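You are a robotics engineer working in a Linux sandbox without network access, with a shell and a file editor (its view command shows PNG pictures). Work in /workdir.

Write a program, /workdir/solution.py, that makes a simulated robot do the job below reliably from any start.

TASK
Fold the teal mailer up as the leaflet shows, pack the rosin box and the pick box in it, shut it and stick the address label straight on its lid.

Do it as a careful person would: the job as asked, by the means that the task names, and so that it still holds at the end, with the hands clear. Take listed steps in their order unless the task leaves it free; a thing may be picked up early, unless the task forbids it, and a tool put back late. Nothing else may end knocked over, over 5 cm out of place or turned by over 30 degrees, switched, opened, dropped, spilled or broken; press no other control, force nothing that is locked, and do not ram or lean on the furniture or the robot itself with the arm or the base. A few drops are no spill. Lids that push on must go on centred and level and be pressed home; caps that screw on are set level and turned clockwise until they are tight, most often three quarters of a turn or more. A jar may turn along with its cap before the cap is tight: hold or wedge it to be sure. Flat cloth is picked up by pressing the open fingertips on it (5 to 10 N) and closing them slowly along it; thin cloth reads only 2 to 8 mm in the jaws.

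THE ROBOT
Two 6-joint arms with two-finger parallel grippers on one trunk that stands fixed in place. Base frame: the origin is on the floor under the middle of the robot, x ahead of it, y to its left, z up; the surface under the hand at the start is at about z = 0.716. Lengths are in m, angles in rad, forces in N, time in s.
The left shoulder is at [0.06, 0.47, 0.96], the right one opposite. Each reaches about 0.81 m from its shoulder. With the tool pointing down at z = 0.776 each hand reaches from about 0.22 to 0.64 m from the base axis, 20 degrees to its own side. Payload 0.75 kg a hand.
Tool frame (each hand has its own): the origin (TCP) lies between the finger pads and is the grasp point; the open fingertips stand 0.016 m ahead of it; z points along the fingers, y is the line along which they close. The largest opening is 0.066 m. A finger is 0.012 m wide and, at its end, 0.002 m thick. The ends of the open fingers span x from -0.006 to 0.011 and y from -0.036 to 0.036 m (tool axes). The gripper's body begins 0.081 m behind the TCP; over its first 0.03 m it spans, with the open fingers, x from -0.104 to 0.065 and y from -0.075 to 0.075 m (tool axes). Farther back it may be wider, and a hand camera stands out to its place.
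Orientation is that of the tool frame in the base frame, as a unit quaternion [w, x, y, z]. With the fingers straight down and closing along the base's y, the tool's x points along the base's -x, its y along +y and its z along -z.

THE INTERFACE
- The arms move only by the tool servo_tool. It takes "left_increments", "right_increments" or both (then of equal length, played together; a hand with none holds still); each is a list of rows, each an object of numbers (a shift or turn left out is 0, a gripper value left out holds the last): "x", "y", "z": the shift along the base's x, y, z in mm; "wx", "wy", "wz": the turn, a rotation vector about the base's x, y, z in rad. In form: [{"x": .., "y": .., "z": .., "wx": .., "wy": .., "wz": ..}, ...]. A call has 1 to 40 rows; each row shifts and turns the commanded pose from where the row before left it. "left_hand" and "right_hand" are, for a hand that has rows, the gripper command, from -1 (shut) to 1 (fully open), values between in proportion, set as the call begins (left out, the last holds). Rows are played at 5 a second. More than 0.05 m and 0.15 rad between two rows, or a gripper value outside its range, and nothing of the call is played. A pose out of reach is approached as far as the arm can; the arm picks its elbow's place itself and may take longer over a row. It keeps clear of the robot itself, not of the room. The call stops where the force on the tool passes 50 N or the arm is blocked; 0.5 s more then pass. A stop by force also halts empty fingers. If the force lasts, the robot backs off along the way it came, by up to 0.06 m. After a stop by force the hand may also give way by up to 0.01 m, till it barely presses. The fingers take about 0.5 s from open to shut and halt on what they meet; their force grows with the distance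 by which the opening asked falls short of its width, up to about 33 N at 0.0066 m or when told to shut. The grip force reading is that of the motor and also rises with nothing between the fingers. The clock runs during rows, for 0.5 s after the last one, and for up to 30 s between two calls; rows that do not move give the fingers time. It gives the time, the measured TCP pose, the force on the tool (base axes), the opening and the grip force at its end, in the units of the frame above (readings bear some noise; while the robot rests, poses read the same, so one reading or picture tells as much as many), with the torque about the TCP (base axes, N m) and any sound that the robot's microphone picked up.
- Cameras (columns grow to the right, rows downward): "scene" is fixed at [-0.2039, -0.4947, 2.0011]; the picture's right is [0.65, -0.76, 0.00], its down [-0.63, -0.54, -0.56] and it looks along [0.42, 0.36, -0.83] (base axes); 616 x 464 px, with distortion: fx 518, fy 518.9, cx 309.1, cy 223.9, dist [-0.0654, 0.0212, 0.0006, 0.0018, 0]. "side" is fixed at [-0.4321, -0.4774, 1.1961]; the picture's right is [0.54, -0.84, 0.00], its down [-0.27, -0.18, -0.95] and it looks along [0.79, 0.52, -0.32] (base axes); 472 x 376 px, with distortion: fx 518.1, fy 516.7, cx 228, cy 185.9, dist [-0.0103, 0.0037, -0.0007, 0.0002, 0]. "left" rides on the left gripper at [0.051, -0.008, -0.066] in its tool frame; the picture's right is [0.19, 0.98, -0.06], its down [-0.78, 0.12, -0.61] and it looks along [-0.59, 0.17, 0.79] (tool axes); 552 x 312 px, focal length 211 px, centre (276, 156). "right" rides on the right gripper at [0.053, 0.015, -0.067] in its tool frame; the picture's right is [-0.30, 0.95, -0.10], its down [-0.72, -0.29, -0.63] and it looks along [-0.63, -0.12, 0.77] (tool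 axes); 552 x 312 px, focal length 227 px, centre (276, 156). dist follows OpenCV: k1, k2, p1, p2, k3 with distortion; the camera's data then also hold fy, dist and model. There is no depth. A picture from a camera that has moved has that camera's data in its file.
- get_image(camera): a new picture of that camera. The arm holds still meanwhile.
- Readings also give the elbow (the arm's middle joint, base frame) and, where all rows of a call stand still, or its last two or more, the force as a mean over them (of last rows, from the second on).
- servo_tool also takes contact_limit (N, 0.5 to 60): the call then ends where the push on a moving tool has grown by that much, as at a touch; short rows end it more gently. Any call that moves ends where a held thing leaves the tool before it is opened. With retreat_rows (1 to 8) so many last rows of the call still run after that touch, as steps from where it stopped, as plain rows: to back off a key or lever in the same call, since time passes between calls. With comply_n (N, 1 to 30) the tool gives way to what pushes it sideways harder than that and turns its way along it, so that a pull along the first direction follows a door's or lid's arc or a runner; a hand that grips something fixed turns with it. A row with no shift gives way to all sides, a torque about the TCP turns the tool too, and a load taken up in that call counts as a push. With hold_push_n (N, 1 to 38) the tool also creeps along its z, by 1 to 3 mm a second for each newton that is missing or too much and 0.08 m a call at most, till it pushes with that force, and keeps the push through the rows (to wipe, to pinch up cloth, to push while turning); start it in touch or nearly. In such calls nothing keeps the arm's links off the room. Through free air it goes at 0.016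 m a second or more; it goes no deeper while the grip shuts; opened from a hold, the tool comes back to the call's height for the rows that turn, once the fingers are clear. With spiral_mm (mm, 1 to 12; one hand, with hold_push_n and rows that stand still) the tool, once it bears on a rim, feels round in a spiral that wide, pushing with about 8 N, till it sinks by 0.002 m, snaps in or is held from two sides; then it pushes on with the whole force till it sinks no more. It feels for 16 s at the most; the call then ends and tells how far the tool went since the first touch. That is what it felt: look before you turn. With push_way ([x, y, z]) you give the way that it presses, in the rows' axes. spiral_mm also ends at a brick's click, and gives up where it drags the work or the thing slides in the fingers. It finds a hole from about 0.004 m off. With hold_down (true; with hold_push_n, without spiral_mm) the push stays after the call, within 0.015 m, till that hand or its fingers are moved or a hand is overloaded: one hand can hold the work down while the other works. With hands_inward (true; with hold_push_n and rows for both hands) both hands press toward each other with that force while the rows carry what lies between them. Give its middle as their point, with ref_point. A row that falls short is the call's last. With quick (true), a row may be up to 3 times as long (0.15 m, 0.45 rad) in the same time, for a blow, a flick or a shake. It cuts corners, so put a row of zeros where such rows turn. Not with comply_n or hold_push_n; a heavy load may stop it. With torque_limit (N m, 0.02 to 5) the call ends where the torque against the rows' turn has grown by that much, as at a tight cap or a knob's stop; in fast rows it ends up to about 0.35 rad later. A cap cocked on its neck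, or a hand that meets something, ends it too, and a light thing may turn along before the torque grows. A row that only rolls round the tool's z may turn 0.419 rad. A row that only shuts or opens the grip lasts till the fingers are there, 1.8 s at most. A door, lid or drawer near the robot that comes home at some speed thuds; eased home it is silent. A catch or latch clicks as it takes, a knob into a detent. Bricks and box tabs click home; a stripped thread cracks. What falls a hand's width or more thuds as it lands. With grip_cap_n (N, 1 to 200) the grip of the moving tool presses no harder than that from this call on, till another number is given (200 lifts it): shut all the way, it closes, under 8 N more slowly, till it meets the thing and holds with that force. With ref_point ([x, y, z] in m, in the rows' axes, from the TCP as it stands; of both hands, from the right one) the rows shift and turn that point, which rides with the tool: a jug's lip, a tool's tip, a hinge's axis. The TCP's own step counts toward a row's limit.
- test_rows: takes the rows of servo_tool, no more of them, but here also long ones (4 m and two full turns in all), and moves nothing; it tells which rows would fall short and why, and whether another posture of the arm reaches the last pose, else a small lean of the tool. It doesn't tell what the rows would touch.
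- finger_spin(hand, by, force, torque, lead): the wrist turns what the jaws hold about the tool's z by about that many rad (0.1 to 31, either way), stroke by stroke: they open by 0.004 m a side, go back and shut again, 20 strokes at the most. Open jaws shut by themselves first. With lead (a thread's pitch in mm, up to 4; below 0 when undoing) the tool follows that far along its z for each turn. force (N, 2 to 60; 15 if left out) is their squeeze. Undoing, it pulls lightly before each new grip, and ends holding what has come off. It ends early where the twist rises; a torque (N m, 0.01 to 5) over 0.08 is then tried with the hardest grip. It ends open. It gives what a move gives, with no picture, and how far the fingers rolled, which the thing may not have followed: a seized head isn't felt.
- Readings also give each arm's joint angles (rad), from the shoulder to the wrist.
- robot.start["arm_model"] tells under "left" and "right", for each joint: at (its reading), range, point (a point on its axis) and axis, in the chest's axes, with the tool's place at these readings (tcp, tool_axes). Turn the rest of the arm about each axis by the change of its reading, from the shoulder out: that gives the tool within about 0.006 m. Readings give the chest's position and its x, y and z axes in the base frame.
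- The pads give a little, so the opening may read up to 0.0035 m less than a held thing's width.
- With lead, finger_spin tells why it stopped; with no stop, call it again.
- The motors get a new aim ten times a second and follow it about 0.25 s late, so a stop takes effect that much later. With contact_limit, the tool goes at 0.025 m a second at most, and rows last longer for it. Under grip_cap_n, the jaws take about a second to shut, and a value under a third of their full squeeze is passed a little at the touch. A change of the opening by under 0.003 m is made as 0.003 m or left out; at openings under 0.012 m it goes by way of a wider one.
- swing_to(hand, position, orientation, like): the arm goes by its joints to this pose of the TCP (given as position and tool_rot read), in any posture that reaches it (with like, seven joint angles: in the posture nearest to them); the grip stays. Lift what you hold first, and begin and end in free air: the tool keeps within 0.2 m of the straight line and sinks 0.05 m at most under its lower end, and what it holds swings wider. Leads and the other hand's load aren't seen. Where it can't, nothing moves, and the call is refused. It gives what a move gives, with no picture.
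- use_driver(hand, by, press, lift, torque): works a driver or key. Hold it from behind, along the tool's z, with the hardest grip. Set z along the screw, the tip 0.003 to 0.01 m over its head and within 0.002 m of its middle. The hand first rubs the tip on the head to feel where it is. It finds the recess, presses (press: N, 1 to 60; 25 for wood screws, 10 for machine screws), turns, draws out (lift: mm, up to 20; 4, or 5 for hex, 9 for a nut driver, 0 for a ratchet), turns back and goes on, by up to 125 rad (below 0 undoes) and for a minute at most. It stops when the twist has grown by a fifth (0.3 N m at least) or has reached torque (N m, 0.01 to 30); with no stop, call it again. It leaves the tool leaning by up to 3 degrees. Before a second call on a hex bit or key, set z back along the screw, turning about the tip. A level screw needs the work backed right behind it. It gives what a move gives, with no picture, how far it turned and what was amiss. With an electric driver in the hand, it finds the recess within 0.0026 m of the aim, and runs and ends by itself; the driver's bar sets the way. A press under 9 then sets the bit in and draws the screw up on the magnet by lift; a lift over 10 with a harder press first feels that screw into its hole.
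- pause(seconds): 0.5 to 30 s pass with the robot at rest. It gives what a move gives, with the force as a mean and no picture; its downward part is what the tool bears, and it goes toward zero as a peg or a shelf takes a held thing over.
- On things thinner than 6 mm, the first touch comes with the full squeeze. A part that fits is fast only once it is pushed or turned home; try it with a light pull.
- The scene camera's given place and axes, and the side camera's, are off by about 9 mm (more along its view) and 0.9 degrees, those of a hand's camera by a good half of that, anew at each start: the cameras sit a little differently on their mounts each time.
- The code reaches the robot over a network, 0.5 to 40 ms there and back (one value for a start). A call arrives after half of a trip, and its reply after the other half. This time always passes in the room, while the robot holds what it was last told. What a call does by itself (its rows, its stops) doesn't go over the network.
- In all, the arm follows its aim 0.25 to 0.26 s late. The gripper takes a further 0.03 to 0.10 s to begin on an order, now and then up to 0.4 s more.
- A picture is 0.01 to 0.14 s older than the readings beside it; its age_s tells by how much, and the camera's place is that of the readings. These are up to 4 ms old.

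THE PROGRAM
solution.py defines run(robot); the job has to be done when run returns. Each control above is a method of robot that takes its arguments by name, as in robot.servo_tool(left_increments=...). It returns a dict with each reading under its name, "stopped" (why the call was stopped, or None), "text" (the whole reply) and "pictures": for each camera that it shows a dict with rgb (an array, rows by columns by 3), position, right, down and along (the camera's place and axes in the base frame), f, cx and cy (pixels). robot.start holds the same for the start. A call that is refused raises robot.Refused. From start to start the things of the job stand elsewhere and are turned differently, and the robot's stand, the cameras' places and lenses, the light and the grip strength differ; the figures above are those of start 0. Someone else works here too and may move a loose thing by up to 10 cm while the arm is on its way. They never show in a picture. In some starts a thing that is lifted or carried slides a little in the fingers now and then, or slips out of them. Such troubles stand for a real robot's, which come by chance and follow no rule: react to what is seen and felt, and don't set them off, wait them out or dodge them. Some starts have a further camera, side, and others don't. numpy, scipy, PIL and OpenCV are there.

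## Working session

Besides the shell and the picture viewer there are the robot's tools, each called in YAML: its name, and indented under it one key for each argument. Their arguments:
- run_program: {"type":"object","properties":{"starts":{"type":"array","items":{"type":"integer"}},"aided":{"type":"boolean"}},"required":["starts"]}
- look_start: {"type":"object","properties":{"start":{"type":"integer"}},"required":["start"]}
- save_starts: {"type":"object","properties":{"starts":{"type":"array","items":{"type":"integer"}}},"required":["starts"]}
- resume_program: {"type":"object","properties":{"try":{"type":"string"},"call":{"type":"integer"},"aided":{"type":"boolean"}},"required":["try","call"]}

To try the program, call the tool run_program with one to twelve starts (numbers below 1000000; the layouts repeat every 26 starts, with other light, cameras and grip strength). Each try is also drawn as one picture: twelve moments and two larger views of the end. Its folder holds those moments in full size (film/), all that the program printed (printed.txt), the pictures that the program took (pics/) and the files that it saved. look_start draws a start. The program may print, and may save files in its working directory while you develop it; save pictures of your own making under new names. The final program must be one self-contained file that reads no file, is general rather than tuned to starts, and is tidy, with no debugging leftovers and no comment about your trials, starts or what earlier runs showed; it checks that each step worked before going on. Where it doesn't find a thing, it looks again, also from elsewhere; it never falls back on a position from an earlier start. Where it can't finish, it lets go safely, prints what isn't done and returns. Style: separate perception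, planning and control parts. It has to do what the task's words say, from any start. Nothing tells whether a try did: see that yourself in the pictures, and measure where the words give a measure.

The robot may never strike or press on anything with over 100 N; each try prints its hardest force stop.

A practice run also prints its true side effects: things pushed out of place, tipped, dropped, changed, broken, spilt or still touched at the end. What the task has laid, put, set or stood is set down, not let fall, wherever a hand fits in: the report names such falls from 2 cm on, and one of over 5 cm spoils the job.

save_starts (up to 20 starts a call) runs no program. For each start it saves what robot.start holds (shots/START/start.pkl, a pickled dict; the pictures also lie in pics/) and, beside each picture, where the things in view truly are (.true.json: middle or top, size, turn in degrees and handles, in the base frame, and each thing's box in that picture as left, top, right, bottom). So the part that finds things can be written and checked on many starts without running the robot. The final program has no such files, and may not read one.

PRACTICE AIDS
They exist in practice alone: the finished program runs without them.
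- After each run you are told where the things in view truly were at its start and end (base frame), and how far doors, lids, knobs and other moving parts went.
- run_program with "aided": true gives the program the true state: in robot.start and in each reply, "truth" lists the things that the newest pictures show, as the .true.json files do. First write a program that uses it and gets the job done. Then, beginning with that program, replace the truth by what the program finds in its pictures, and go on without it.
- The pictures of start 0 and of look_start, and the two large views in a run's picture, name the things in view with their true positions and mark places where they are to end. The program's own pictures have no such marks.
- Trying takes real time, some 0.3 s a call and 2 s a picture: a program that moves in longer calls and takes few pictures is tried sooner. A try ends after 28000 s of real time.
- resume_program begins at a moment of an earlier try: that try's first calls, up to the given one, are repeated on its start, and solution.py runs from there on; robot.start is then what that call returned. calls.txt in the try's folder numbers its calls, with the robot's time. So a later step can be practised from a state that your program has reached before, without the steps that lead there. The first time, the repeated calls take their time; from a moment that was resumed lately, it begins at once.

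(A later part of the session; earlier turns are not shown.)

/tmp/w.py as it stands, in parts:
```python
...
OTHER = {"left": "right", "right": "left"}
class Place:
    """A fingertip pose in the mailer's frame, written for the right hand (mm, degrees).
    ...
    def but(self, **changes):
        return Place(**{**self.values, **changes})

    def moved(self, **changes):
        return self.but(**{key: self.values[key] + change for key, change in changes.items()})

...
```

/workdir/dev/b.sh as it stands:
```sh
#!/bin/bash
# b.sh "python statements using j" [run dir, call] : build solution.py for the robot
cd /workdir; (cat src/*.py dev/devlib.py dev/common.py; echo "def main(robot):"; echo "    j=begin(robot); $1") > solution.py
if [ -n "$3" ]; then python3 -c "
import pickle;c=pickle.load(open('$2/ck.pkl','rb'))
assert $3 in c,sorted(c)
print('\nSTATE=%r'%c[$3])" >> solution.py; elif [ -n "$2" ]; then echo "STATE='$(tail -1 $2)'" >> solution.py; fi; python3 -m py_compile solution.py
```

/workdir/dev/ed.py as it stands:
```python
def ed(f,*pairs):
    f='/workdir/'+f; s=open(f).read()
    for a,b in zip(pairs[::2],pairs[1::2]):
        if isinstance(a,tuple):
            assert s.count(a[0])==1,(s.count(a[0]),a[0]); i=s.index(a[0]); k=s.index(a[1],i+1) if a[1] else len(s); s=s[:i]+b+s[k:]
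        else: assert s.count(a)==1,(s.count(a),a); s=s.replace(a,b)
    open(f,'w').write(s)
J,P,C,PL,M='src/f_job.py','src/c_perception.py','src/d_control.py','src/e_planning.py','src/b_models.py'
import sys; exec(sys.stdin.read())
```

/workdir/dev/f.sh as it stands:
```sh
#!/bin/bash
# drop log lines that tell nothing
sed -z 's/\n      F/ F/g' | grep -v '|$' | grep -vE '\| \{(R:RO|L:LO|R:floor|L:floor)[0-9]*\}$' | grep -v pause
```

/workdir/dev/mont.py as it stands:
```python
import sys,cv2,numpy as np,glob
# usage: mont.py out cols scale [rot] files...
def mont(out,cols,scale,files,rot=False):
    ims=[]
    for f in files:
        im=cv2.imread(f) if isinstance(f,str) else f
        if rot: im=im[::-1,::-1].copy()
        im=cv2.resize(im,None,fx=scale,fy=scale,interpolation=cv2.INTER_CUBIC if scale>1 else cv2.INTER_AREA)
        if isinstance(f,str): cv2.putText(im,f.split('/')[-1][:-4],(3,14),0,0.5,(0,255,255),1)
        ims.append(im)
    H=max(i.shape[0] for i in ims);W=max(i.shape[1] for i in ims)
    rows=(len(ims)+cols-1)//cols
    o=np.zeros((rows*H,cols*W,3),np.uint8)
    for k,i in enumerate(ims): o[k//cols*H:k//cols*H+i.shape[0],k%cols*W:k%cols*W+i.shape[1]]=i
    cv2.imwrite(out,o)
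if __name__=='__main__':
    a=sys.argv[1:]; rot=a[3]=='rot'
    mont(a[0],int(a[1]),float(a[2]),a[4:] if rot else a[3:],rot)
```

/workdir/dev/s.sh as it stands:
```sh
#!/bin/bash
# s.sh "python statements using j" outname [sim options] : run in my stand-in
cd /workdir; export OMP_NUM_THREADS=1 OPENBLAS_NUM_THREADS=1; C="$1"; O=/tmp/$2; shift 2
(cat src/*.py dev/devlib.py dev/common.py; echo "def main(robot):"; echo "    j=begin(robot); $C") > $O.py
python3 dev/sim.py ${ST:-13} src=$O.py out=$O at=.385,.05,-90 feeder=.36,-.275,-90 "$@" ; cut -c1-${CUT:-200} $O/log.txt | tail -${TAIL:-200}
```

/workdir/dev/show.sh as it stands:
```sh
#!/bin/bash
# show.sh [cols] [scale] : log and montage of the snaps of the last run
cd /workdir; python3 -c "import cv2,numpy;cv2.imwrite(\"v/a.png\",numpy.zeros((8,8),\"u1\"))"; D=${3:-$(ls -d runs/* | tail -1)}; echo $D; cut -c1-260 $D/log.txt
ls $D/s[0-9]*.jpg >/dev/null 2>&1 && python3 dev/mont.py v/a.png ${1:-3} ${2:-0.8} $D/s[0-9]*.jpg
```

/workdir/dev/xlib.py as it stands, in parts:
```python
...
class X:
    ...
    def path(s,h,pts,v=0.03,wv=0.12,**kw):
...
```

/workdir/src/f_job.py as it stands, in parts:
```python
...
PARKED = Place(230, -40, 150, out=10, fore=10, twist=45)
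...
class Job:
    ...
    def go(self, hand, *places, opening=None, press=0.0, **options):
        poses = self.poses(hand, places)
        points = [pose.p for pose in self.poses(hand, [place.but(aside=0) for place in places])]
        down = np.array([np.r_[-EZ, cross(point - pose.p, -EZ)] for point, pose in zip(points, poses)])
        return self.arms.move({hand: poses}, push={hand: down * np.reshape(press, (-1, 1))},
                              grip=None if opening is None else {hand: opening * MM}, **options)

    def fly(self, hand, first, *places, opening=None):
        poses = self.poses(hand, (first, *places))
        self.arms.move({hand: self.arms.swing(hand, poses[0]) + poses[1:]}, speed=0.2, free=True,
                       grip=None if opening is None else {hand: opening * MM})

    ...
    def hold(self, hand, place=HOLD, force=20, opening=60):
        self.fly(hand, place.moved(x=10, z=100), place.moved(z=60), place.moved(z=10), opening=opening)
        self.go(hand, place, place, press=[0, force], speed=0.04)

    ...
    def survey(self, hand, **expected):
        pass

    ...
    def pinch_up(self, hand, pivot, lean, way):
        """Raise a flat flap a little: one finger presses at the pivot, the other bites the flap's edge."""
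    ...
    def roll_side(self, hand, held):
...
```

```bash
cd /workdir && python3 dev/ed.py <<'E'
ed(J,"((36, -26, 26, 50), (40, 0, 28, 52), (35, 22, 30, 54), (26, 36, 32, 56), (12, 41, 34, 58),","((36, -26, 10, 46), (40, 0, 11, 47), (35, 22, 18, 52), (26, 36, 25, 55), (12, 41, 31, 58),",
"start = path[0].but(x=100, y=106 * end, aside=0)","start = path[0].but(x=100, y=106 * end, z=16, out=50, aside=0)")
E
sed -i 's/feeder=.36,-.275/feeder=.36,-.29/' dev/s.sh; dev/s.sh "j.fold_ears('left');j.fold_ears('right')" e ratio=.62 resume=/tmp/w call=46 | dev/f.sh;  dev/b.sh "j.raise_back_wall('left');j.fold_back_wall('left');j.fold_front_wall('left');j.fold_ears('left');j.fold_ears('right');j.survey('left')" runs/019_start13 43
```

```text
sim 230s real 12s calls 80 END front=90 back=89 lid=1 LFE=94 LBE=96 LT=2 RFE=95 RBE=97 RO=-1 RT=1 M380,50,728/-87
47 R 146,0,13 w60.0 | front=95 back=90 lid=2 LFE=-10 LBE=-5 LT=1 LW=5 RFE=-10 RBE=-9 RT=2 M380,50,727/-88
49 L -100,106,16 w0.0 | back=88 {L:LW0 R:RO15}
50 L -130,56,14 e0,2,3 | back=92 LBE=9 {L:LBE1 R:RO14}
51 L -68,56,35 e-1,-3,-2 w48.2 | back=77 LBE=131 LO=-5 RO=3 M380,50,734/-88/tilt4 {L:LBE3 R:RO18}
52 L -67,51,40 e0,1,3 w9.8 | back=89 lid=-1 LBE=163 RO=4 RT=3 {L:back4 L:LBE4 R:RO18}
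54 L -146,42,112 w48.0 | back=88 lid=1 LBE=97 LO=-2 M380,50,729/-88/tilt1 {L:LBE2 R:RO14}
55 L -100,-106,17 w0.0 | back=89 M380,50,728/-88/tilt1 {R:RO15}
56 L -130,-55,11 | LFE=8 M380,50,728/-88 {L:LFE0 R:RO14}
57 L -70,-52,36 e-3,7,-1 w48.2 | front=81 LFE=126 LO=-5 RFE=-9 RO=5 M380,50,738/-88/tilt6 {!L.cam:LI0 L:LFE3 R:RO18}
58 L -70,-50,35 e-3,0,-2 w10.0 | front=92 LFE=161 RFE=-8 RO=4 M379,50,734/-88/tilt4 {L:front7 L:LFE5 R:RO18}
60 L -146,-42,110 w48.0 | front=90 LFE=95 LO=-2 M379,50,729/-88/tilt1 {L:LFE2 R:RO15}
61 L -230,-40,149 | M379,50,728/-88/tilt1 {R:RO14}
62 R 156,0,104 | LO=-1 RT=2 M379,50,728/-88 {R:RO12}
65 L -146,0,4 F-2,-2,29 | LT=2 RBE=-8 M379,50,727/-88 {L:LO15}
67 R 130,56,13 e0,2,2 | back=92 LBE=96 RBE=9 {L:LO16 R:RBE0}
68 R 67,55,36 e0,-4,-1 w48.2 | back=76 LO=3 RBE=129 RT=1 M380,50,733/-87/tilt4 {!R.cam:RI0 L:LO15 R:RBE2}
69 R 67,51,39 e0,1,2 w9.8 | back=90 lid=-1 LT=3 RBE=163 M380,50,734/-88/tilt4 {L:LO16 R:back6 R:RBE4}
71 R 146,42,111 w48.0 | back=88 lid=1 RBE=97 M380,50,728/-88 {L:LO16 R:RBE2}
72 R 100,-106,17 w0.0 | back=89 M380,50,728/-87 {L:LO14}
73 R 130,-55,11 | front=92 RFE=10 M380,50,727/-87 {L:LO14 R:RFE1}
74 R 71,-51,36 e4,8,-1 w48.2 | front=79 LO=5 RFE=123 RO=-1 M380,51,736/-87/tilt5 {!R.cam:RI4 L:LO20 R:RFE3}
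75 R 71,-49,35 e4,1,-2 w9.9 | front=91 LO=3 RFE=160 M380,50,732/-87/tilt3 {L:LO16 R:front6 R:RFE5}
77 R 146,-42,110 w48.0 | front=90 RFE=95 M380,50,728/-87 {L:LO15 R:RFE3}
79 L -156,1,104 | LFE=94 LT=2 {L:LO11}
```

resume_program:
  try: "019_start13"
  call: 43
  aided: true

```text
start 13: the program ran to its end; ended at 287 s after 89 calls; force stops 1, the hardest at 50 N; side effects: kit label feed is still touched; kit mailer left side is still touched; picture: runs/034_start13/film.png
truly, at the start (base frame, m): teal mailer middle [0.331, 0.014, 0.727], turned -101.0 degrees; rosin box middle [0.228, 0.272, 0.736], turned -67.0 degrees; teal mailer inside top [0.335, 0.013, 0.729], turned -101.0 degrees; pick box middle [0.398, 0.339, 0.735], turned 32.0 degrees; address label middle [0.462, -0.254, 0.801], turned -101.0 degrees; teal mailer right outer wall middle [0.308, -0.109, 0.727], turned to -0.0 degrees (shut 90.0, open 0.0); teal mailer right wall top middle [0.301, -0.143, 0.727], turned to 0.0 degrees (shut 90.0, open 0.0); teal mailer right back ear middle [0.393, -0.113, 0.727], turned to 0.0 degrees (shut 90.0, open 0.0); teal mailer right inner wall middle [0.295, -0.177, 0.727], turned to 0.0 degrees (shut 90.0, open 0.0); teal mailer right front ear middle [0.227, -0.082, 0.727], turned to -0.0 degrees (shut 90.0, open 0.0); teal mailer back wall middle [0.415, -0.002, 0.727], turned to -0.0 degrees (shut 90.0, open 0.0); teal mailer right lid wing middle [0.478, -0.12, 0.727], turned to 0.0 degrees (shut 90.0, open 0.0); teal mailer front wall middle [0.247, 0.03, 0.727], turned to 0.0 degrees (shut 90.0, open 0.0); teal mailer lid middle [0.497, -0.017, 0.727], turned to -0.0 degrees (shut 90.0, open 0.0); label feeder middle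 [0.502, -0.262, 0.763], turned -101.0 degrees; teal mailer left inner wall middle [0.366, 0.205, 0.727], turned to 0.0 degrees (shut 90.0, open 0.0)
truly, at the end (base frame, m): teal mailer middle [0.376, 0.036, 0.727], turned -90.0 degrees; rosin box middle [0.228, 0.272, 0.736], turned -67.0 degrees; teal mailer inside top [0.38, 0.036, 0.729], turned -90.0 degrees; pick box middle [0.398, 0.339, 0.735], turned 32.0 degrees; address label middle [0.441, -0.244, 0.801], turned -100.0 degrees; teal mailer left wall top middle [0.377, 0.196, 0.727], turned to 1.0 degrees (shut 90.0, open 0.0); teal mailer right lid wing middle [0.442, -0.07, 0.842], turned to -0.0 degrees (shut 90.0, open 0.0); teal mailer left outer wall middle [0.377, 0.161, 0.727], turned to -0.0 degrees (shut 90.0, open 0.0); teal mailer left inner wall middle [0.377, 0.23, 0.728], turned to 0.2 degrees (shut 90.0, open 0.0); teal mailer right back ear middle [0.439, -0.078, 0.756], turned to -16.1 degrees (shut 90.0, open 0.0); teal mailer left back ear middle [0.41, 0.124, 0.76], turned to 94.5 degrees (shut 90.0, open 0.0); teal mailer left front ear middle [0.343, 0.124, 0.76], turned to 94.7 degrees (shut 90.0, open 0.0); teal mailer right outer wall middle [0.375, -0.089, 0.727], turned to 0.0 degrees (shut 90.0, open 0.0); teal mailer right wall top middle [0.375, -0.124, 0.727], turned to 1.2 degrees (shut 90.0, open 0.0); teal mailer left lid wing middle [0.443, 0.14, 0.842], turned to 0.9 degrees (shut 90.0, open 0.0); teal mailer lid middle [0.442, 0.035, 0.842], turned to 0.3 degrees (shut 90.0, open 0.0)
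truly, parts that move: teal mailer right outer wall turns from 90 (shut) to 0 (open) degrees: -0 at the start, -0.1 to 3 on the way, 0 at the end; teal mailer right wall top turns from 90 (shut) to 0 (open) degrees: 0 at the start, 0 to 1.2 on the way, 1.2 at the end; teal mailer right back ear turns from 90 (shut) to 0 (open) degrees: 0 at the start, -32.9 to 0 on the way, -16.1 at the end; teal mailer right inner wall turns from 90 (shut) to 0 (open) degrees: 0 at the start, 0 to 0 on the way, -0 at the end; teal mailer right front ear turns from 90 (shut) to 0 (open) degrees: -0 at the start, -27.8 to 1.4 on the way, -13.1 at the end; teal mailer back wall turns from 90 (shut) to 0 (open) degrees: -0 at the start, -0 to 149.3 on the way, 83.6 at the end; teal mailer right lid wing turns from 90 (shut) to 0 (open) degrees: 0 at the start, 0 to 0 on the way, -0 at the end; teal mailer front wall turns from 90 (shut) to 0 (open) degrees: 0 at the start, 0 to 148.4 on the way, 83.7 at the end
```

```bash
cd /workdir && dev/show.sh 2 0.8 | dev/f.sh | tail -n +9
```

```text
57 R 39,-15,5 F2,1,33 | M370,44,727/-91
   true back=3 lid=-1 M370,44,727/-91
60 see left 115 0.78 est [372.3  43.7 726.9] -91.6 dtip [-1.4 -1.6  0.3] back=3
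61 L -106,94,6 e1,2,2 | M370,44,727/-92
   tight left j5 0.17 slack 0.3
63 L -108,31,47 e-3,6,2 w54.5 | back=79 LBE=30 M368,45,727/-91
   tight left j5 0.17 slack 0.54
65 L -176,32,121 w53.8 | back=36 LBE=14
66 R 51,-15,102 | M365,44,727/-90
69 R 146,2,5 e0,2,2 F-3,1,33 w60.1 | RT=1 M366,45,727/-90
   true back=36 lid=-1 LBE=14 RT=1 M366,45,727/-90
73 see left 96 0.68 est [368.1  46.  726.9] -90.1 dtip [ 1.2 -0.6 -0.3] back=37 LBE=14
74 L -67,181,32 | back=40 LW=2 RFE=1 RO=1 M366,44,729/-90/tilt1 the left wrist leant on something, up to 13 N
75 L -71,12,40 e0,17,18 F-9,3,25 | back=142 LBE=-7 LT=1 RBE=-8 M366,44,727/-90
77 L -178,112,94 | back=89 LBE=-12 RBE=-16 M365,45,727/-90
79 R 157,-2,101 e1,-2,-2 w59.4 | lid=2 M362,43,727/-89
   true back=89 lid=2 LBE=-12 LT=1 LW=2 RFE=1 RBE=-16 RT=1 M362,43,727/-89
84 see left 68 0.91 est [363.7  43.8 726.8] -89.2 dtip [1.5 0.  0.2] back=89 lid=2 LBE=-12 LT=1 LW=2 RFE=1 RBE=-16
87 L -101,-86,1 e-2,-2,2 | M362,44,727/-89
89 L -101,-85,1 e-2,-1,1 F-4,-4,18 w60.1 | back=88 M360,43,727/-89
90 L -99,-80,13 e0,-3,0 F-8,-9,27 w59.1 | front=25 LFE=3 M363,42,728/-89
91 L -100,-78,74 w66.0 | front=6 back=87 lid=1 LFE=1 M366,40,727/-89
   true front=6 back=87 lid=1 LFE=1 LBE=-12 LT=1 LW=2 RFE=1 RBE=-16 RT=1 M366,40,727/-89
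97 see left 58 0.65 est [367.5  39.4 726.9] -89.4 dtip [0.1 0.9 0.5] front=6 back=87 LBE=-12 LW=2 RFE=2 RBE=-16 RT=1
99 L 6,-52,46 e1,-11,-3 | front=48 back=88 RO=3 M371,39,732/-90/tilt3
100 L 10,11,42 e5,-2,17 F-6,-8,23 w43.2 | front=142 back=87 LFE=-8 RFE=-9 M377,37,727/-91
102 L -100,-59,106 w43.9 | front=89 LFE=-13 RFE=-13
103 R 156,-1,103 w59.4 | M373,35,727/-90
   true front=89 back=87 lid=1 LFE=-13 LBE=-12 LT=1 LW=2 RFE=-13 RBE=-16 RT=1 M373,35,727/-90
107 see left 120 0.84 est [374.3  35.5 727. ] -90.5 dtip [ 0.6 -0.6 -1. ] front=89 back=87 LFE=-13 LBE=-13 LW=1 RFE=-12 RBE=-16 RT=1
109 R 147,0,5 F5,-3,40 | M374,36,727/-90
110 L -99,105,17 e1,-1,1 w0.0 | LW=1
111 L -129,55,12 | LBE=17
112 L -66,57,37 w47.5 | back=75 LBE=129 M374,36,727/-91
113 L -66,52,38 e1,2,1 w8.9 | back=92 LBE=167 M374,36,728/-90
115 L -146,41,110 w47.9 | LBE=94 M374,36,727/-90
117 L -130,-55,11 | LFE=11
118 L -68,-57,37 w47.9 | front=74 LFE=133 M375,36,727/-91
119 L -67,-49,38 w9.2 | front=88 LFE=166
121 L -145,-43,110 w48.2 | LFE=95
122 L -231,-41,149 | front=84 back=84
123 R 155,-1,103 | M374,36,727/-91
   true front=84 back=84 LFE=95 LBE=94 LT=1 LW=1 RFE=-13 RBE=-16 RT=1 M374,36,727/-91
127 see right 120 0.88 est [376.3  35.4 727.1] -90.8 dtip [-0.5 -1.6 -0.6] front=84 back=84 LFE=95 LBE=94 RFE=-13 RBE=-16 RT=1
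129 L -146,1,6 e0,1,3 F0,-3,39 | M376,36,727/-90
132 R 112,80,80 e45,21,43 w47.9 | stopped in row 7 (right hand): the force on the tool passed its limit at 50 N (the readings are from after the stop); the commande
EXC Trouble('a move was cut short') fold_ears>go>_move>move
   self.go(hand, *path[2:], opening=48)
```

```bash
cd /workdir; dev/s.sh "j.roll_side('left',Place(128,-10,1.5,out=44))" r ratio=.62 resume=/tmp/e call=80 | dev/f.sh; for r in 027 028 029; do echo; cat runs/${r}_start13/log.txt | dev/f.sh | cut -c1-170 | grep -v ' see \|  true' | tail -22; done
```

```text
sim 293s real 4s calls 106 END front=90 back=86 lid=-4 tuck=-3 LFE=90 LBE=90 LO=90 LT=91 LI=89 RFE=94 RBE=96 RT=1 M380,49,727/-87
81 L -191,1,32 w66.0 | front=90 back=89 lid=1 LFE=94 LBE=96 LT=2 RFE=95 RBE=96 RO=-1 RT=1 M380,50,728/-87
83 L -193,-1,1 F-1,-1,19 | {L:LT15}
84 L -193,-1,1 e-1,-1,2 | {L:LT23 L:table17}
85 L -193,-1,0 F-5,-6,20 | {L:LT15 L:table16}
86 L -192,-1,0 F-3,-4,19 w61.4 | {L:LI8 L:LT20}
87 L -189,-1,13 e-5,-1,0 F-8,-6,24 w60.0 | back=90 LI=25 {L:LI7 L:LT21}
88 L -186,1,76 e1,1,2 w66.0 | LI=9 M380,48,728/-88 {L:LT18}
90 R 128,-10,12 w60.0 | RFE=94
91 R 127,-10,4 e-1,0,3 F2,-2,29 | M381,49,727/-88 {R:RO13}
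93 L -22,0,96 | LO=81 LT=18 LI=56 {L:LI5 R:RO14}
94 L -217,-20,132 | LO=43 LT=5 LI=29 {L:LI2 R:RO14}
96 L -73,23,70 e-3,1,4 F-7,-5,29 | back=88 LO=91 LT=69 LI=32 LW=-1 {L:LI11 L:LT6 L:LW1 R:RO19}
97 R 158,-10,97 | LI=31 {L:LI8 L:LT6 R:RO12}
98 R -39,29,111 e9,34,26 F22,-5,15 w0.0 | lid=-7 LT=79 M384,47,734/-86/tilt5 {!R.bracket:tuck14 L:LI8 L:LT7}
99 R -77,1,16 e3,6,1 F18,-8,6 | back=85 lid=-5 tuck=-3 LFE=93 LBE=92 LO=90 LT=97 LI=78 M382,47,727/-85 {!R.bracket:lid1 !R.bracket:tuck18 L:LI9 L:LT12 R:LI3}
100 R -82,-2,13 e3,3,-1 F19,-9,6 | back=84 lid=-4 LFE=90 LBE=90 LT=95 LI=86 click {!R.bracket:lid0 L:LT12 R:LI2}
101 R -83,-2,12 e6,3,-1 F23,-10,9 | M382,48,728/-85/tilt1 {!R.bracket:lid0 L:LT13 R:LI6}
102 R -85,-1,11 e8,4,-1 F23,-10,10 | lid=-5 LT=96 LI=85 M380,49,729/-87/tilt1 {!R.bracket:lid0 L:LT14 R:LI6}
103 R 20,-5,118 e0,0,3 | lid=-4 LT=95 LI=86 M380,49,727/-87 {!R.bracket:lid0 L:LT11 R:LI6}
104 R 230,-40,150 | {L:LT11}
105 L -150,23,117 | back=86 LT=91 LI=89 {L:LT10}

134 L -192,-2,30 e0,-2,-1 w66.0 | front=87? back=79 lid=-2? LFE=94 LBE=95 LT=1 LW=35 RFE=95 RBE=94? RT=1 RW=1 M378,40,727/-95
137 L -193,-1,3 F-1,2,23 | M379,40,727/-95
138 L -193,-2,2 e-1,-2,3 | M378,40,727/-95
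140 L -196,-2,1 e-4,-2,1 F-6,-5,22 w60.7 | M380,43,727/-94
141 L -189,1,14 e-4,1,1 F-9,-9,27 w58.7 | LT=1 LI=23 M382,39,727/-94
142 L -186,0,74 w65.7 | LI=5 M382,36,727/-94
145 R 127,-10,5 e-1,0,3 F4,-4,37 | M383,36,727/-94
148 L -23,0,95 | lid=-1 LT=19 LI=65 LW=37
149 L -218,-22,131 e0,-2,-1 | back=77 LT=6 LI=31 M384,36,727/-94
150 L -204,-3,82 w53.8 | LO=32
151 L -74,-4,49 | LO=90 LT=18 LI=93
152 L -76,-6,35 w41.9 | LBE=93 LT=17 LI=120
153 L -79,-6,30 e3,1,5 w31.0 | LBE=90 LT=22 LI=127
154 L -82,-6,27 e6,2,8 w21.5 | LFE=92 LT=38 LI=123
155 L -86,-5,26 e4,3,11 F-1,-3,16 w11.9 | front=88 LFE=90 LT=48 LI=126
156 L -86,-7,20 e4,1,5 w31.0 | LT=42 LI=121
157 L -139,-43,116 e21,-13,-14 F34,9,-23 w34.0 | LI=124 RFE=94 RO=-13 RT=6 RI=16 M356,98,798/-90/tilt17
158 L -231,-42,149 e-1,-2,-1 w30.0 | front=87 back=78 LBE=89 LO=89 LT=32 LI=117 RBE=93 M314,228,814/-132/tilt30
159 R 167,-10,91 | M315,228,814/-132/tilt30
162 snap scene side | front=87 back=78 lid=-1 LFE=90 LBE=89 LO=89 LT=32 LI=117 LW=37 RFE=94 RBE=93 RO=-13? RT=6? RI=16? RW=1? M315,228,814/-132/tilt30

134 L -192,-1,31 w66.0 | front=87? back=79 lid=-2? LFE=94 LBE=95 LT=1 LW=35 RFE=95 RBE=94? RT=1 RW=1 M378,40,727/-95
138 L -193,-2,2 e-1,-2,2 | M378,40,727/-94
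140 L -195,-2,1 e-3,-2,1 F-5,-5,22 w58.4 | M379,43,727/-94
141 L -187,1,14 e-4,1,2 F-9,-9,27 | LI=24 M382,37,727/-94
142 L -185,0,75 w66.0 | LI=6 M382,34,727/-94
145 R 127,-10,5 e-1,0,4 F3,-4,35 | M383,35,727/-95
148 L -23,1,95 | lid=-1 LT=18 LI=65 LW=38 M384,35,727/-95
149 L -217,-20,131 | back=76 LT=6 LI=31
150 L -180,22,59 w14.2 | LO=33
151 L -70,26,71 e0,4,5 F-5,-6,40 | LFE=113 LBE=101 LO=91 LT=63 LI=43 LW=41
152 R 157,-10,96 | back=72 lid=-2 LFE=132 LBE=103 LO=92 LT=64 LI=38 LW=40
153 R -47,-5,83 w0.0 | back=73 LFE=134 LBE=104 LT=65 LI=36 LW=39
154 R -89,3,55 e-9,8,40 F30,-11,27 | LBE=101 LT=56 LI=52 M376,74,727/-118
155 R -94,3,55 e-9,8,41 F27,-11,26 | LFE=132 LBE=100 LT=55 LI=54 M373,79,727/-121
156 R -99,3,54 e-10,8,41 F24,-9,25 | LFE=131 LT=54 LI=55 M370,85,727/-125
157 R -103,4,54 e-10,9,42 F27,-9,25 | LFE=129 LBE=99 LT=53 LI=57 M368,90,727/-129
158 R 20,-5,115 | lid=-1 LFE=125 LBE=102 LT=64 LI=40 M361,71,727/-124
159 R 230,-41,149 | LT=65 LI=39
160 L -149,22,117 | LFE=94 LBE=95 LO=52 LT=37 LI=33 M349,69,727/-124
163 snap scene side | front=87 back=73? lid=-1? LFE=94 LBE=95 LO=52 LT=37 LI=33 LW=39? RFE=95? RBE=94 RT=1 RW=1 M349,69,727/-124

44 L -105,84,32 w65.3 | M374,41,727/-92
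48 L -106,86,2 e0,2,2 F-8,-12,22 w64.4 | M375,41,727/-92
50 L -105,85,0 w61.7 | M376,41,727/-92
51 L -109,76,14 e-3,-1,1 F6,8,12 w60.4 | back=22 LBE=11 M371,43,727/-91
52 L -105,79,74 w66.0 | back=3 lid=-1 M369,44,730/-91/tilt3
55 R 146,2,5 e0,2,2 F2,-2,37 w60.4 | RT=1 M370,44,727/-91
59 L -117,36,37 e-12,12,4 w40.9 | back=61 LBE=15 RFE=1 M351,47,727/-85
60 L -176,31,110 w39.9 | LBE=2
61 L -186,96,111 w0.0 | back=18
63 L -66,156,40 | back=15 LW=-1
64 L -47,2,12 e-5,-4,-7 | back=17
68 R 186,0,94 w59.4 | M350,46,727/-85
70 snap scene | back=17? lid=-1? LBE=2 LW=-1? RFE=1 M350,46,727/-85
77 L -101,-85,1 e-2,-1,1 F-3,-4,20 w61.1 | M348,45,727/-85
78 L -99,-81,13 e0,-4,0 F-9,-9,27 w60.1 | front=25 LFE=2 M350,44,727/-84
79 L -99,-77,74 w66.0 | front=6 back=18 LFE=1 M355,43,727/-85
82 R 146,1,5 e0,1,2 F4,-3,40 w60.1 | RT=1
88 L -27,-93,4 e-2,-105,-26 | M356,43,727/-85 left hand out of reach, approached as far as the arm can: row 1 (row 1: the arm would meet the robot's body; short by 0.009 
EXC Trouble('a move was cut short') fold_front_wall>go>_move>move
   self.go(hand, *path, path[-1], press=[6, 4] + [0] * 14 + [4], speed=0.1)
```

```bash
cd /workdir && python3 dev/ed.py <<'E'
ed(J,("    def roll_side",None),'''    def roll_side(self, hand, held):
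        other = OTHER[hand]
        self.pinch_up(hand, Place(159, 0, 1.5, twist=-90, aside=33), "out", -1)
        hook = Place(227, -8, 3, out=4, fore=4, twist=-90, aside=-33)
        self.go(hand, hook.moved(z=45), opening=66, free=True)
        self.hold(other, held)
        self.survey(hand)
        self.go(hand, hook, free=True)
        curl = ((216, 3), (211, 22), (200, 45), (180, 73), (150, 92), (115, 104), (85, 104))
        self.go(hand, *[hook.but(x=x, z=z, fore=np.interp(x, (120, 200), (16, 4))) for x, z in curl])
        self.go(hand, hook.but(x=140, z=125, fore=16), hook.but(x=250, y=-20, z=130))
        top = Place(66, 22, 74, out=72)
        self.fly(hand, top.but(x=225, z=130), top.but(x=195, z=60), opening=14)
        self.go(hand, top.but(x=165, z=60), top.but(x=135, z=80), top.but(x=100, z=98), top.but(x=70, z=100), top.but(z=85),
                top, press=[0, 0, 0, 0, 2, 10], speed=0.08)
        tuck = Place(-46, -14, 85, out=30, fore=10)
        self.go(other, held, held.moved(z=5), held.but(z=100))
        self.fly(other, tuck.but(x=20, z=110), tuck, opening=0)
        self.go(other, tuck.but(z=55), tuck.but(x=-52, z=37), tuck.but(x=-66, z=22), tuck.but(x=-77, z=17))
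        self.go(hand, top.but(x=64, z=67), press=22)
        self.go(other, tuck.but(x=-81, z=15))
        self.go(other, tuck.but(x=-85, z=14))
        self.go(other, tuck.but(x=-89, z=13))
        self.go(other, tuck.but(x=-93, z=12))
        self.go(other, tuck.but(x=-80, z=15), tuck.but(x=-50, z=30), tuck.but(x=-25, z=80), tuck.but(x=20, z=115))
        self.fly(other, PARKED)
        self.go(hand, top, top.moved(z=20), top.moved(x=80, z=50))
        self.fly(hand, PARKED)
''')
E
dev/s.sh "j.roll_side('left',Place(128,-10,3,out=44));j.roll_side('right',Place(72,0,68,out=72))" r ratio=.62 resume=/tmp/e call=80 feeder=.36,-.35,-90 | dev/f.sh
```

```text
sim 339s real 10s calls 127 END front=90 back=80 lid=19 tuck=-46 LFE=90 LBE=90 LO=89 LT=89 LI=89 LW=2 RFE=93 RBE=86 RO=76 RT=43 RI=77 RW=-40 M415,64,744/-107/tilt10
81 L -191,1,32 w66.0 | front=90 back=89 lid=1 LFE=94 LBE=96 LT=2 RFE=95 RBE=96 RO=-1 RT=1 M380,50,728/-87
83 L -193,-1,1 F-1,-1,19 | {L:LT15}
84 L -193,-1,1 e-1,-1,2 | {L:LT23 L:table17}
85 L -193,-1,0 F-5,-6,20 | {L:LT15 L:table16}
86 L -192,-1,0 F-3,-4,19 w61.4 | {L:LI8 L:LT20}
87 L -189,-1,13 e-5,-1,0 F-8,-6,24 w60.0 | back=90 LI=25 {L:LI7 L:LT21}
88 L -186,1,76 e1,1,2 w66.0 | LI=9 M380,48,728/-88 {L:LT18}
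90 R 128,-10,13 w60.0 | RFE=94
91 R 128,-10,4 F2,-2,27 | M380,48,727/-88 {R:RO12}
93 L -53,-8,107 | LO=66 LT=15 LI=51 {L:LI5 R:RO13}
94 L -217,-20,132 | LO=34 LT=3 LI=26 {L:LI2 R:RO13}
96 L -67,23,71 e-1,1,-3 | back=89 LO=90 LT=40 LI=56 LW=-1 M381,48,727/-88 {L:LI8 R:RO14}
97 R 128,-10,101 | LT=42 LI=54 {L:LI8 L:LW0 R:RO12}
98 R -46,-14,84 w0.0 | LT=43 {L:LI8 L:LW0}
99 R -77,-12,20 e0,2,3 F18,-9,7 | LFE=90 LBE=90 LO=89 LT=67 LI=107 M381,48,729/-88/tilt1 {L:LI7 L:LT5 R:LI3}
100 L -64,23,66 F0,0,28 | LT=88 LI=84 M381,48,727/-88 {L:LT16 R:LI1}
101 R -79,-12,14 e2,2,-1 F17,-9,5 | LT=93 LI=85 M381,49,727/-88 {L:LT13 R:LI1}
102 R -82,-13,13 e3,1,-1 F19,-10,6 | LO=90 LT=95 LI=86 M380,49,728/-88/tilt1 click {L:LT13 R:LI2}
103 R -83,-12,12 e6,2,-1 F22,-11,8 | LT=96 LI=85 M380,49,729/-88/tilt1 {L:LT16 R:LI4}
104 R -84,-12,11 e9,2,-1 F27,-13,11 | M379,50,728/-89 {L:LT14 R:LI7}
105 R 20,-14,118 e0,0,3 | M379,51,727/-89 {L:LT13 R:LI7}
106 R 230,-40,150 | {L:LT14}
107 L -146,23,125 | LT=91 LI=89 M379,51,727/-88 {L:LT12}
111 R 193,-1,1 F1,-1,19 | {R:RT18}
112 R 193,-1,1 e1,-1,2 F-8,7,13 | M379,51,728/-88 {R:RT24 R:table17}
113 R 193,-1,0 F7,-7,20 | M379,51,727/-88 {R:RT16 R:table16}
114 R 192,-1,0 F4,-4,19 w61.4 | {R:RI8 R:RT22}
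115 R 189,-1,13 e4,-1,0 F11,-8,24 w59.9 | back=90 RI=25 {R:RI7 R:RT23}
116 R 186,1,76 e0,1,2 w66.0 | back=89 RI=9 M379,54,728/-88 {R:RT19}
118 L -72,0,78 w60.0 | LI=90 LW=-2 M379,54,727/-89
119 L -72,-1,66 e0,-1,-2 F0,-1,25 | LT=94 LI=87 M379,54,727/-88 {L:LT12 L:LW1}
120 R 194,-8,6 | LI=86 M378,54,727/-88 {L:LT12 L:LW1}
121 R 53,-10,106 | LT=95 LW=-3 RO=67 RT=15 RI=51 {L:LT13 R:RI3}
122 R 217,-20,133 | RO=34 RT=3 RI=25 M378,55,727/-88 {L:LT13 L:LW1 R:RI2}
123 R 195,22,60 w14.0 | LW=-4 M378,55,727/-87 {L:LT13 L:LW1}
124 R 66,22,71 e0,0,-3 | LW=-5 RO=83 RT=35 RI=68 {L:LT14 L:LW0 R:RI12}
125 L -72,1,102 e0,1,2 | back=88 LO=89 LT=91 LI=89 RT=36 RI=67 M379,55,727/-87 {L:LT12 L:LW0 R:RI11}
126 L 26,53,121 e-20,67,36 F-30,-1,23 w0.0 | back=81 lid=28 tuck=-58 LT=90 LW=-6 RFE=93 RBE=87 RO=78 RT=48 RI=76 RW=-30 M401,56,757/-99/tilt16 {!L.rail:LW8 !L.rail:tuck30 !R.rail:RW21 R:RI27 R:RT1 R:R
127 L 15,82,113 e-62,96,96 | back=80 lid=19 tuck=-46 LT=89 LW=2 RBE=86 RO=76 RT=43 RI=77 RW=-40 M415,64,744/-107/tilt10 FORCE STOP {!L.rail:LW7 !L.rail:lid35 !L.rail:tuck22 !R.rail:RW15 L:lid6 R:RI26 
EXC Trouble('a move was cut short') roll_side>go>_move>move
   self.go(other, tuck.but(z=55), tuck.but(x=-52, z=37), tuck.but(x=-66, z=22), tuck.but(x=-77, z=17))
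```

```bash
cd /workdir && python3 dev/ed.py <<'E'
ed(J,"held.moved(z=5), held.but(z=100))","held.moved(z=5), held.but(y=-15, z=90), held.but(y=-25, z=110, out=44, fore=12))")
E
dev/s.sh "j.roll_side('right',Place(72,-10,68,out=72))" r2 ratio=.62 resume=/tmp/r call=108 feeder=.36,-.35,-90 | dev/f.sh | sed -n '1p;12,40p'; dev/b.sh "j.roll_side('left',HOLD);j.survey('left');snap('scene','side')" runs/034_start13 124
```

```text
sim 356s real 7s calls 136 END front=90 back=87 lid=-2 LFE=90 LBE=90 LO=90 LT=91 LI=89 LW=-1 RFE=90 RBE=90 RO=89 RT=91 RI=89 RW=6 M371,44,727/-77
121 R 53,-9,106 | RO=68 RT=14 RI=49 M380,55,727/-87 {L:LT13 R:RI6}
122 R 217,-20,133 | RO=35 RT=2 RI=24 M381,55,727/-87 {L:LT13 R:RI2}
123 R 195,22,60 w14.0 | M382,57,727/-86 {L:LT14}
124 R 66,22,70 e0,0,-4 | RO=80 RT=35 RI=72 M382,57,727/-85 {L:LT14 R:RI15}
125 L -72,-25,111 | LO=89 LT=91 LI=89 RO=79 RT=39 RI=68 M383,58,727/-85 {L:LT11 R:RI13}
126 L 46,-14,85 w0.0 | RT=41 {R:RI11}
127 L 78,-13,21 e1,1,4 F-12,-6,8 | RFE=89 RBE=89 RO=89 RT=45 RI=122 RW=3 M377,52,740/-81/tilt8 {!R.rail:RW6 L:RI18 R:RI11 R:RT4}
128 R 65,23,68 F5,-6,33 | RO=88 RT=59 RI=109 {!R.rail:RW5 L:RI2 R:RI4 R:RT11}
129 L 80,-13,16 e-1,1,1 F-12,-5,7 | RT=64 RI=108 RW=4 M376,52,740/-81/tilt8 {!R.rail:RW8 L:RI3 R:RI2 R:RT14}
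130 L 83,-12,14 e-2,2,0 | lid=1 RO=89 RT=69 RI=107 M376,51,739/-80/tilt8 {!R.rail:RW8 L:RI3 R:RT15}
131 L 89,-14,13 | RT=95 RI=86 RW=6 M372,48,740/-78/tilt8 click {!L.rail:front3 !R.rail:RW7 L:front1 L:RI2 R:RT16}
132 L 92,-14,12 F-12,-5,7 | RT=96 RW=7 {!L.rail:front2 !R.rail:RW5 L:front0 L:RI6 R:RT14}
133 L -19,-14,118 e1,0,3 | back=87 lid=-4 RT=95 RW=9 M372,48,741/-77/tilt8 {!L.rail:front2 !L.rail:lid1 !R.rail:RW4 L:RI4 R:RT14}
134 L -230,-40,150 | lid=-2 LO=90 RW=8 {!R.rail:RW3 R:RT15}
135 R 146,22,125 | RBE=90 RT=91 RI=89 RW=6 M371,44,727/-77 {!R.rail:RW3 R:RT14}
136 R 230,-40,150 | RFE=90Traceback (most recent call last):
  File "<string>", line 3, in <module>
    assert 124 in c,sorted(c)
           ^^^^^^^^
AssertionError: [43, 47, 48, 49, 50, 51, 52, 53, 54, 55, 56, 60, 61, 62, 64, 65, 66, 67, 68, 69, 73, 74, 76, 77, 78, 79, 80, 84, 85, 86, 87, 88, 89, 90, 91, 92, 93, 97, 98, 99, 101, 102, 103, 107, 108, 109, 110, 111, 112, 114, 115, 116, 117, 118, 120, 121, 122, 123, 127, 128, 129, 130, 131, 132]
```

resume_program:
  try: "034_start13"
  call: 124
  aided: true

```text
start 13: the program ran to its end; ended at 273 s after 0 calls; force stops 0; side effects: none; picture: runs/035_start13/film.png
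truly, at the start (base frame, m): teal mailer middle [0.331, 0.014, 0.727], turned -101.0 degrees; rosin box middle [0.228, 0.272, 0.736], turned -67.0 degrees; teal mailer inside top [0.335, 0.013, 0.729], turned -101.0 degrees; pick box middle [0.398, 0.339, 0.735], turned 32.0 degrees; address label middle [0.462, -0.254, 0.801], turned -101.0 degrees; teal mailer right outer wall middle [0.308, -0.109, 0.727], turned to -0.0 degrees (shut 90.0, open 0.0); teal mailer right wall top middle [0.301, -0.143, 0.727], turned to 0.0 degrees (shut 90.0, open 0.0); teal mailer right back ear middle [0.393, -0.113, 0.727], turned to 0.0 degrees (shut 90.0, open 0.0); teal mailer right inner wall middle [0.295, -0.177, 0.727], turned to 0.0 degrees (shut 90.0, open 0.0); teal mailer right front ear middle [0.227, -0.082, 0.727], turned to -0.0 degrees (shut 90.0, open 0.0); teal mailer back wall middle [0.415, -0.002, 0.727], turned to -0.0 degrees (shut 90.0, open 0.0); teal mailer right lid wing middle [0.478, -0.12, 0.727], turned to 0.0 degrees (shut 90.0, open 0.0); teal mailer front wall middle [0.247, 0.03, 0.727], turned to 0.0 degrees (shut 90.0, open 0.0); teal mailer lid middle [0.497, -0.017, 0.727], turned to -0.0 degrees (shut 90.0, open 0.0); label feeder middle [0.502, -0.262, 0.763], turned -101.0 degrees; teal mailer left inner wall middle [0.366, 0.205, 0.727], turned to 0.0 degrees (shut 90.0, open 0.0)
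truly, at the end (base frame, m): teal mailer middle [0.374, 0.036, 0.727], turned -91.0 degrees; rosin box middle [0.228, 0.272, 0.736], turned -67.0 degrees; teal mailer inside top [0.378, 0.036, 0.729], turned -91.0 degrees; pick box middle [0.398, 0.339, 0.735], turned 32.0 degrees; address label middle [0.462, -0.254, 0.801], turned -101.0 degrees; teal mailer left lid wing middle [0.442, 0.141, 0.842], turned to 0.9 degrees (shut 90.0, open 0.0); teal mailer right inner wall middle [0.372, -0.158, 0.728], turned to -0.0 degrees (shut 90.0, open 0.0); teal mailer left inner wall middle [0.377, 0.23, 0.728], turned to 0.2 degrees (shut 90.0, open 0.0); teal mailer right lid wing middle [0.44, -0.07, 0.842], turned to -0.0 degrees (shut 90.0, open 0.0); teal mailer right front ear middle [0.31, -0.076, 0.756], turned to -13.1 degrees (shut 90.0, open 0.0); teal mailer left wall top middle [0.376, 0.196, 0.727], turned to 0.7 degrees (shut 90.0, open 0.0); teal mailer right wall top middle [0.373, -0.124, 0.727], turned to 1.2 degrees (shut 90.0, open 0.0); teal mailer left front ear middle [0.342, 0.125, 0.76], turned to 94.7 degrees (shut 90.0, open 0.0); teal mailer left outer wall middle [0.376, 0.161, 0.727], turned to 0.0 degrees (shut 90.0, open 0.0); teal mailer right outer wall middle [0.373, -0.089, 0.727], turned to -0.0 degrees (shut 90.0, open 0.0); teal mailer left back ear middle [0.409, 0.124, 0.76], turned to 94.5 degrees (shut 90.0, open 0.0)
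truly, parts that move: teal mailer right outer wall turns from 90 (shut) to 0 (open) degrees: -0 at the start, -0.1 to 3 on the way, -0 at the end; teal mailer right wall top turns from 90 (shut) to 0 (open) degrees: 0 at the start, 0 to 1.2 on the way, 1.2 at the end; teal mailer right back ear turns from 90 (shut) to 0 (open) degrees: 0 at the start, -32.9 to 0 on the way, -16.1 at the end; teal mailer right inner wall turns from 90 (shut) to 0 (open) degrees: 0 at the start, 0 to 0 on the way, -0 at the end; teal mailer right front ear turns from 90 (shut) to 0 (open) degrees: -0 at the start, -27.8 to 1.4 on the way, -13.1 at the end; teal mailer back wall turns from 90 (shut) to 0 (open) degrees: -0 at the start, -0 to 149.3 on the way, 83.6 at the end; teal mailer right lid wing turns from 90 (shut) to 0 (open) degrees: 0 at the start, 0 to 0 on the way, -0 at the end; teal mailer front wall turns from 90 (shut) to 0 (open) degrees: 0 at the start, 0 to 148.4 on the way, 83.7 at the end
```

```bash
cd /workdir && dev/show.sh 2 0.8 | dev/f.sh
```

```text
runs/035_start13
EXC KeyError('left') begin>__init__>__init__
   * View(hand, start["pictures"][hand]).stated for hand in HANDS}
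```

```bash
cd /workdir && python3 dev/ed.py <<'E'
ed(J,"top = Place(66, 22, 74, out=72)","top = Place(62, 15, 74, out=72)","top.but(x=70, z=100), top.but(z=85),","top.but(x=70, z=97), top.but(z=85),","top.but(x=64, z=67), press=22","top.but(z=67), press=22")
E
dev/b.sh "j.roll_side('left',HOLD);j.survey('left');snap('scene','side')" runs/034_start13 123
```

```text
(no output)
```

resume_program:
  try: "034_start13"
  call: 123
  aided: true

```text
start 13: the program ran to its end; ended at 337 s after 39 calls; force stops 0; side effects: none; picture: runs/036_start13/film.png
truly, at the start (base frame, m): teal mailer middle [0.331, 0.014, 0.727], turned -101.0 degrees; rosin box middle [0.228, 0.272, 0.736], turned -67.0 degrees; teal mailer inside top [0.335, 0.013, 0.729], turned -101.0 degrees; pick box middle [0.398, 0.339, 0.735], turned 32.0 degrees; address label middle [0.462, -0.254, 0.801], turned -101.0 degrees; teal mailer right outer wall middle [0.308, -0.109, 0.727], turned to -0.0 degrees (shut 90.0, open 0.0); teal mailer right wall top middle [0.301, -0.143, 0.727], turned to 0.0 degrees (shut 90.0, open 0.0); teal mailer right back ear middle [0.393, -0.113, 0.727], turned to 0.0 degrees (shut 90.0, open 0.0); teal mailer right inner wall middle [0.295, -0.177, 0.727], turned to 0.0 degrees (shut 90.0, open 0.0); teal mailer right front ear middle [0.227, -0.082, 0.727], turned to -0.0 degrees (shut 90.0, open 0.0); teal mailer back wall middle [0.415, -0.002, 0.727], turned to -0.0 degrees (shut 90.0, open 0.0); teal mailer right lid wing middle [0.478, -0.12, 0.727], turned to 0.0 degrees (shut 90.0, open 0.0); teal mailer front wall middle [0.247, 0.03, 0.727], turned to 0.0 degrees (shut 90.0, open 0.0); teal mailer lid middle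 [0.497, -0.017, 0.727], turned to -0.0 degrees (shut 90.0, open 0.0); label feeder middle [0.502, -0.262, 0.763], turned -101.0 degrees; teal mailer left inner wall middle [0.366, 0.205, 0.727], turned to 0.0 degrees (shut 90.0, open 0.0)
truly, at the end (base frame, m): teal mailer middle [0.378, 0.038, 0.727], turned -93.0 degrees; rosin box middle [0.228, 0.272, 0.736], turned -67.0 degrees; teal mailer inside top [0.382, 0.038, 0.729], turned -93.0 degrees; pick box middle [0.398, 0.339, 0.735], turned 32.0 degrees; address label middle [0.462, -0.254, 0.801], turned -101.0 degrees; teal mailer left wall top middle [0.385, 0.17, 0.779], turned to 55.4 degrees (shut 90.0, open 0.0); teal mailer left inner wall middle [0.383, 0.144, 0.8], turned to 39.4 degrees (shut 90.0, open 0.0); teal mailer right lid wing middle [0.435, -0.071, 0.842], turned to -0.0 degrees (shut 90.0, open 0.0); teal mailer left lid wing middle [0.446, 0.139, 0.842], turned to 0.9 degrees (shut 90.0, open 0.0); teal mailer right inner wall middle [0.367, -0.156, 0.728], turned to -0.0 degrees (shut 90.0, open 0.0); teal mailer right wall top middle [0.369, -0.122, 0.727], turned to 1.0 degrees (shut 90.0, open 0.0); teal mailer left outer wall middle [0.384, 0.151, 0.751], turned to 50.2 degrees (shut 90.0, open 0.0); teal mailer right front ear middle [0.309, -0.072, 0.757], turned to -13.1 degrees (shut 90.0, open 0.0); teal mailer left front ear middle [0.35, 0.13, 0.759], turned to 89.3 degrees (shut 90.0, open 0.0); teal mailer right outer wall middle [0.371, -0.087, 0.727], turned to 0.0 degrees (shut 90.0, open 0.0); teal mailer right back ear middle [0.434, -0.078, 0.757], turned to -16.1 degrees (shut 90.0, open 0.0)
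truly, parts that move: teal mailer right outer wall turns from 90 (shut) to 0 (open) degrees: -0 at the start, -0.1 to 3 on the way, 0 at the end; teal mailer right wall top turns from 90 (shut) to 0 (open) degrees: 0 at the start, 0 to 1.2 on the way, 1 at the end; teal mailer right back ear turns from 90 (shut) to 0 (open) degrees: 0 at the start, -32.9 to 0 on the way, -16.1 at the end; teal mailer right inner wall turns from 90 (shut) to 0 (open) degrees: 0 at the start, 0 to 0 on the way, -0 at the end; teal mailer right front ear turns from 90 (shut) to 0 (open) degrees: -0 at the start, -27.8 to 1.4 on the way, -13.1 at the end; teal mailer back wall turns from 90 (shut) to 0 (open) degrees: -0 at the start, -0 to 149.3 on the way, 85.1 at the end; teal mailer right lid wing turns from 90 (shut) to 0 (open) degrees: 0 at the start, 0 to 0 on the way, -0 at the end; teal mailer front wall turns from 90 (shut) to 0 (open) degrees: 0 at the start, 0 to 148.4 on the way, 85.1 at the end
```

```bash
cd /workdir && dev/show.sh 2 0.8 | dev/f.sh
```

```text
runs/036_start13
124 L -193,-1,32 w66.0 | front=84? back=84? LFE=95 LBE=94 LT=1 LW=1? RFE=-13 RBE=-16 RT=1 M374,36,727/-91
   true front=84 back=84 LFE=95 LBE=94 LT=1 LW=1 RFE=-13 RBE=-16 RT=1 M374,36,727/-91
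127 see left 56 0.81 est [376.3  37.2 727. ] -90.6 dtip [ 1.5  1.  -0. ] front=84 back=84 LFE=95 LBE=94 RFE=-13 RBE=-16 RT=1
130 L -194,-1,1 e-2,-1,2 | M373,37,727/-91
132 L -193,-3,1 e-1,-3,1 F-1,0,17 w61.1 | M373,38,727/-90
133 L -188,-1,14 e-4,-1,1 F-9,-9,27 w60.1 | LI=25 M375,36,727/-90
134 L -186,-1,74 w66.0 | LI=6 M376,33,727/-90
137 R 146,1,5 e0,1,2 F6,-4,41 w60.1 | M377,33,727/-90
   true front=84 back=84 LFE=95 LBE=94 LI=6 LW=1 RFE=-13 RBE=-16 RT=1 M377,33,727/-90
140 see left 58 0.84 est [379.7  33.9 727. ] -90.3 dtip [ 1.3 -1.9  0.2] front=84 back=84 LFE=95 LBE=94 LI=6 RFE=-13 RBE=-16 RT=1
142 L -53,-10,105 | LT=17 LI=60
143 L -216,-21,132 | LT=5 LI=28
144 L -193,15,60 e2,0,0 w13.9 | LO=23
145 L -61,15,70 e1,0,-4 F-1,-6,15 | LFE=97 LBE=97 LO=91 LT=51 LI=54
146 R 146,-24,110 w59.4 | LFE=95 LBE=94 LO=90 LT=68 LI=41
147 R -45,-13,85 w0.0 | LT=73 LI=37
148 R -73,-10,16 e4,4,-1 | LFE=90 LBE=90 LO=89 LT=90 LI=74 M376,37,727/-92
149 L -63,17,66 e-1,2,-1 F-6,-9,41 | LFE=89 LBE=89 LT=91 LI=73 M376,38,727/-93
151 R -74,-3,11 e11,11,-3 F28,-9,8 | LI=72 M378,39,727/-93
152 R -76,0,10 e13,14,-3 F29,-8,10 | M381,42,727/-92
153 R -79,3,9 e14,17,-3 F37,-10,10 | M383,44,727/-93
154 R 20,-14,115 | LT=93 LI=70
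155 R 230,-40,150 | front=85 back=85 LT=95 LI=67
156 L -140,15,125 | LO=50 LT=55 LI=39 M378,38,727/-93
   true front=85 back=85 LFE=89 LBE=89 LO=50 LT=55 LI=39 LW=1 RFE=-13 RBE=-16 RT=1 M378,38,727/-93
160 see left 59 0.52 est [379.5  37.3 727. ] -93.4 dtip [-0.6 -0.8  0.1] front=85 back=85 LFE=89 LBE=89 LO=50 LT=55 LI=39 RFE=-13 RBE=-16 RT=1
162 snap scene side | front=85? back=85? LFE=89 LBE=89? LO=50 LT=55 LI=39 LW=1 RFE=-13 RBE=-16 RT=1 M378,38,727/-93
```

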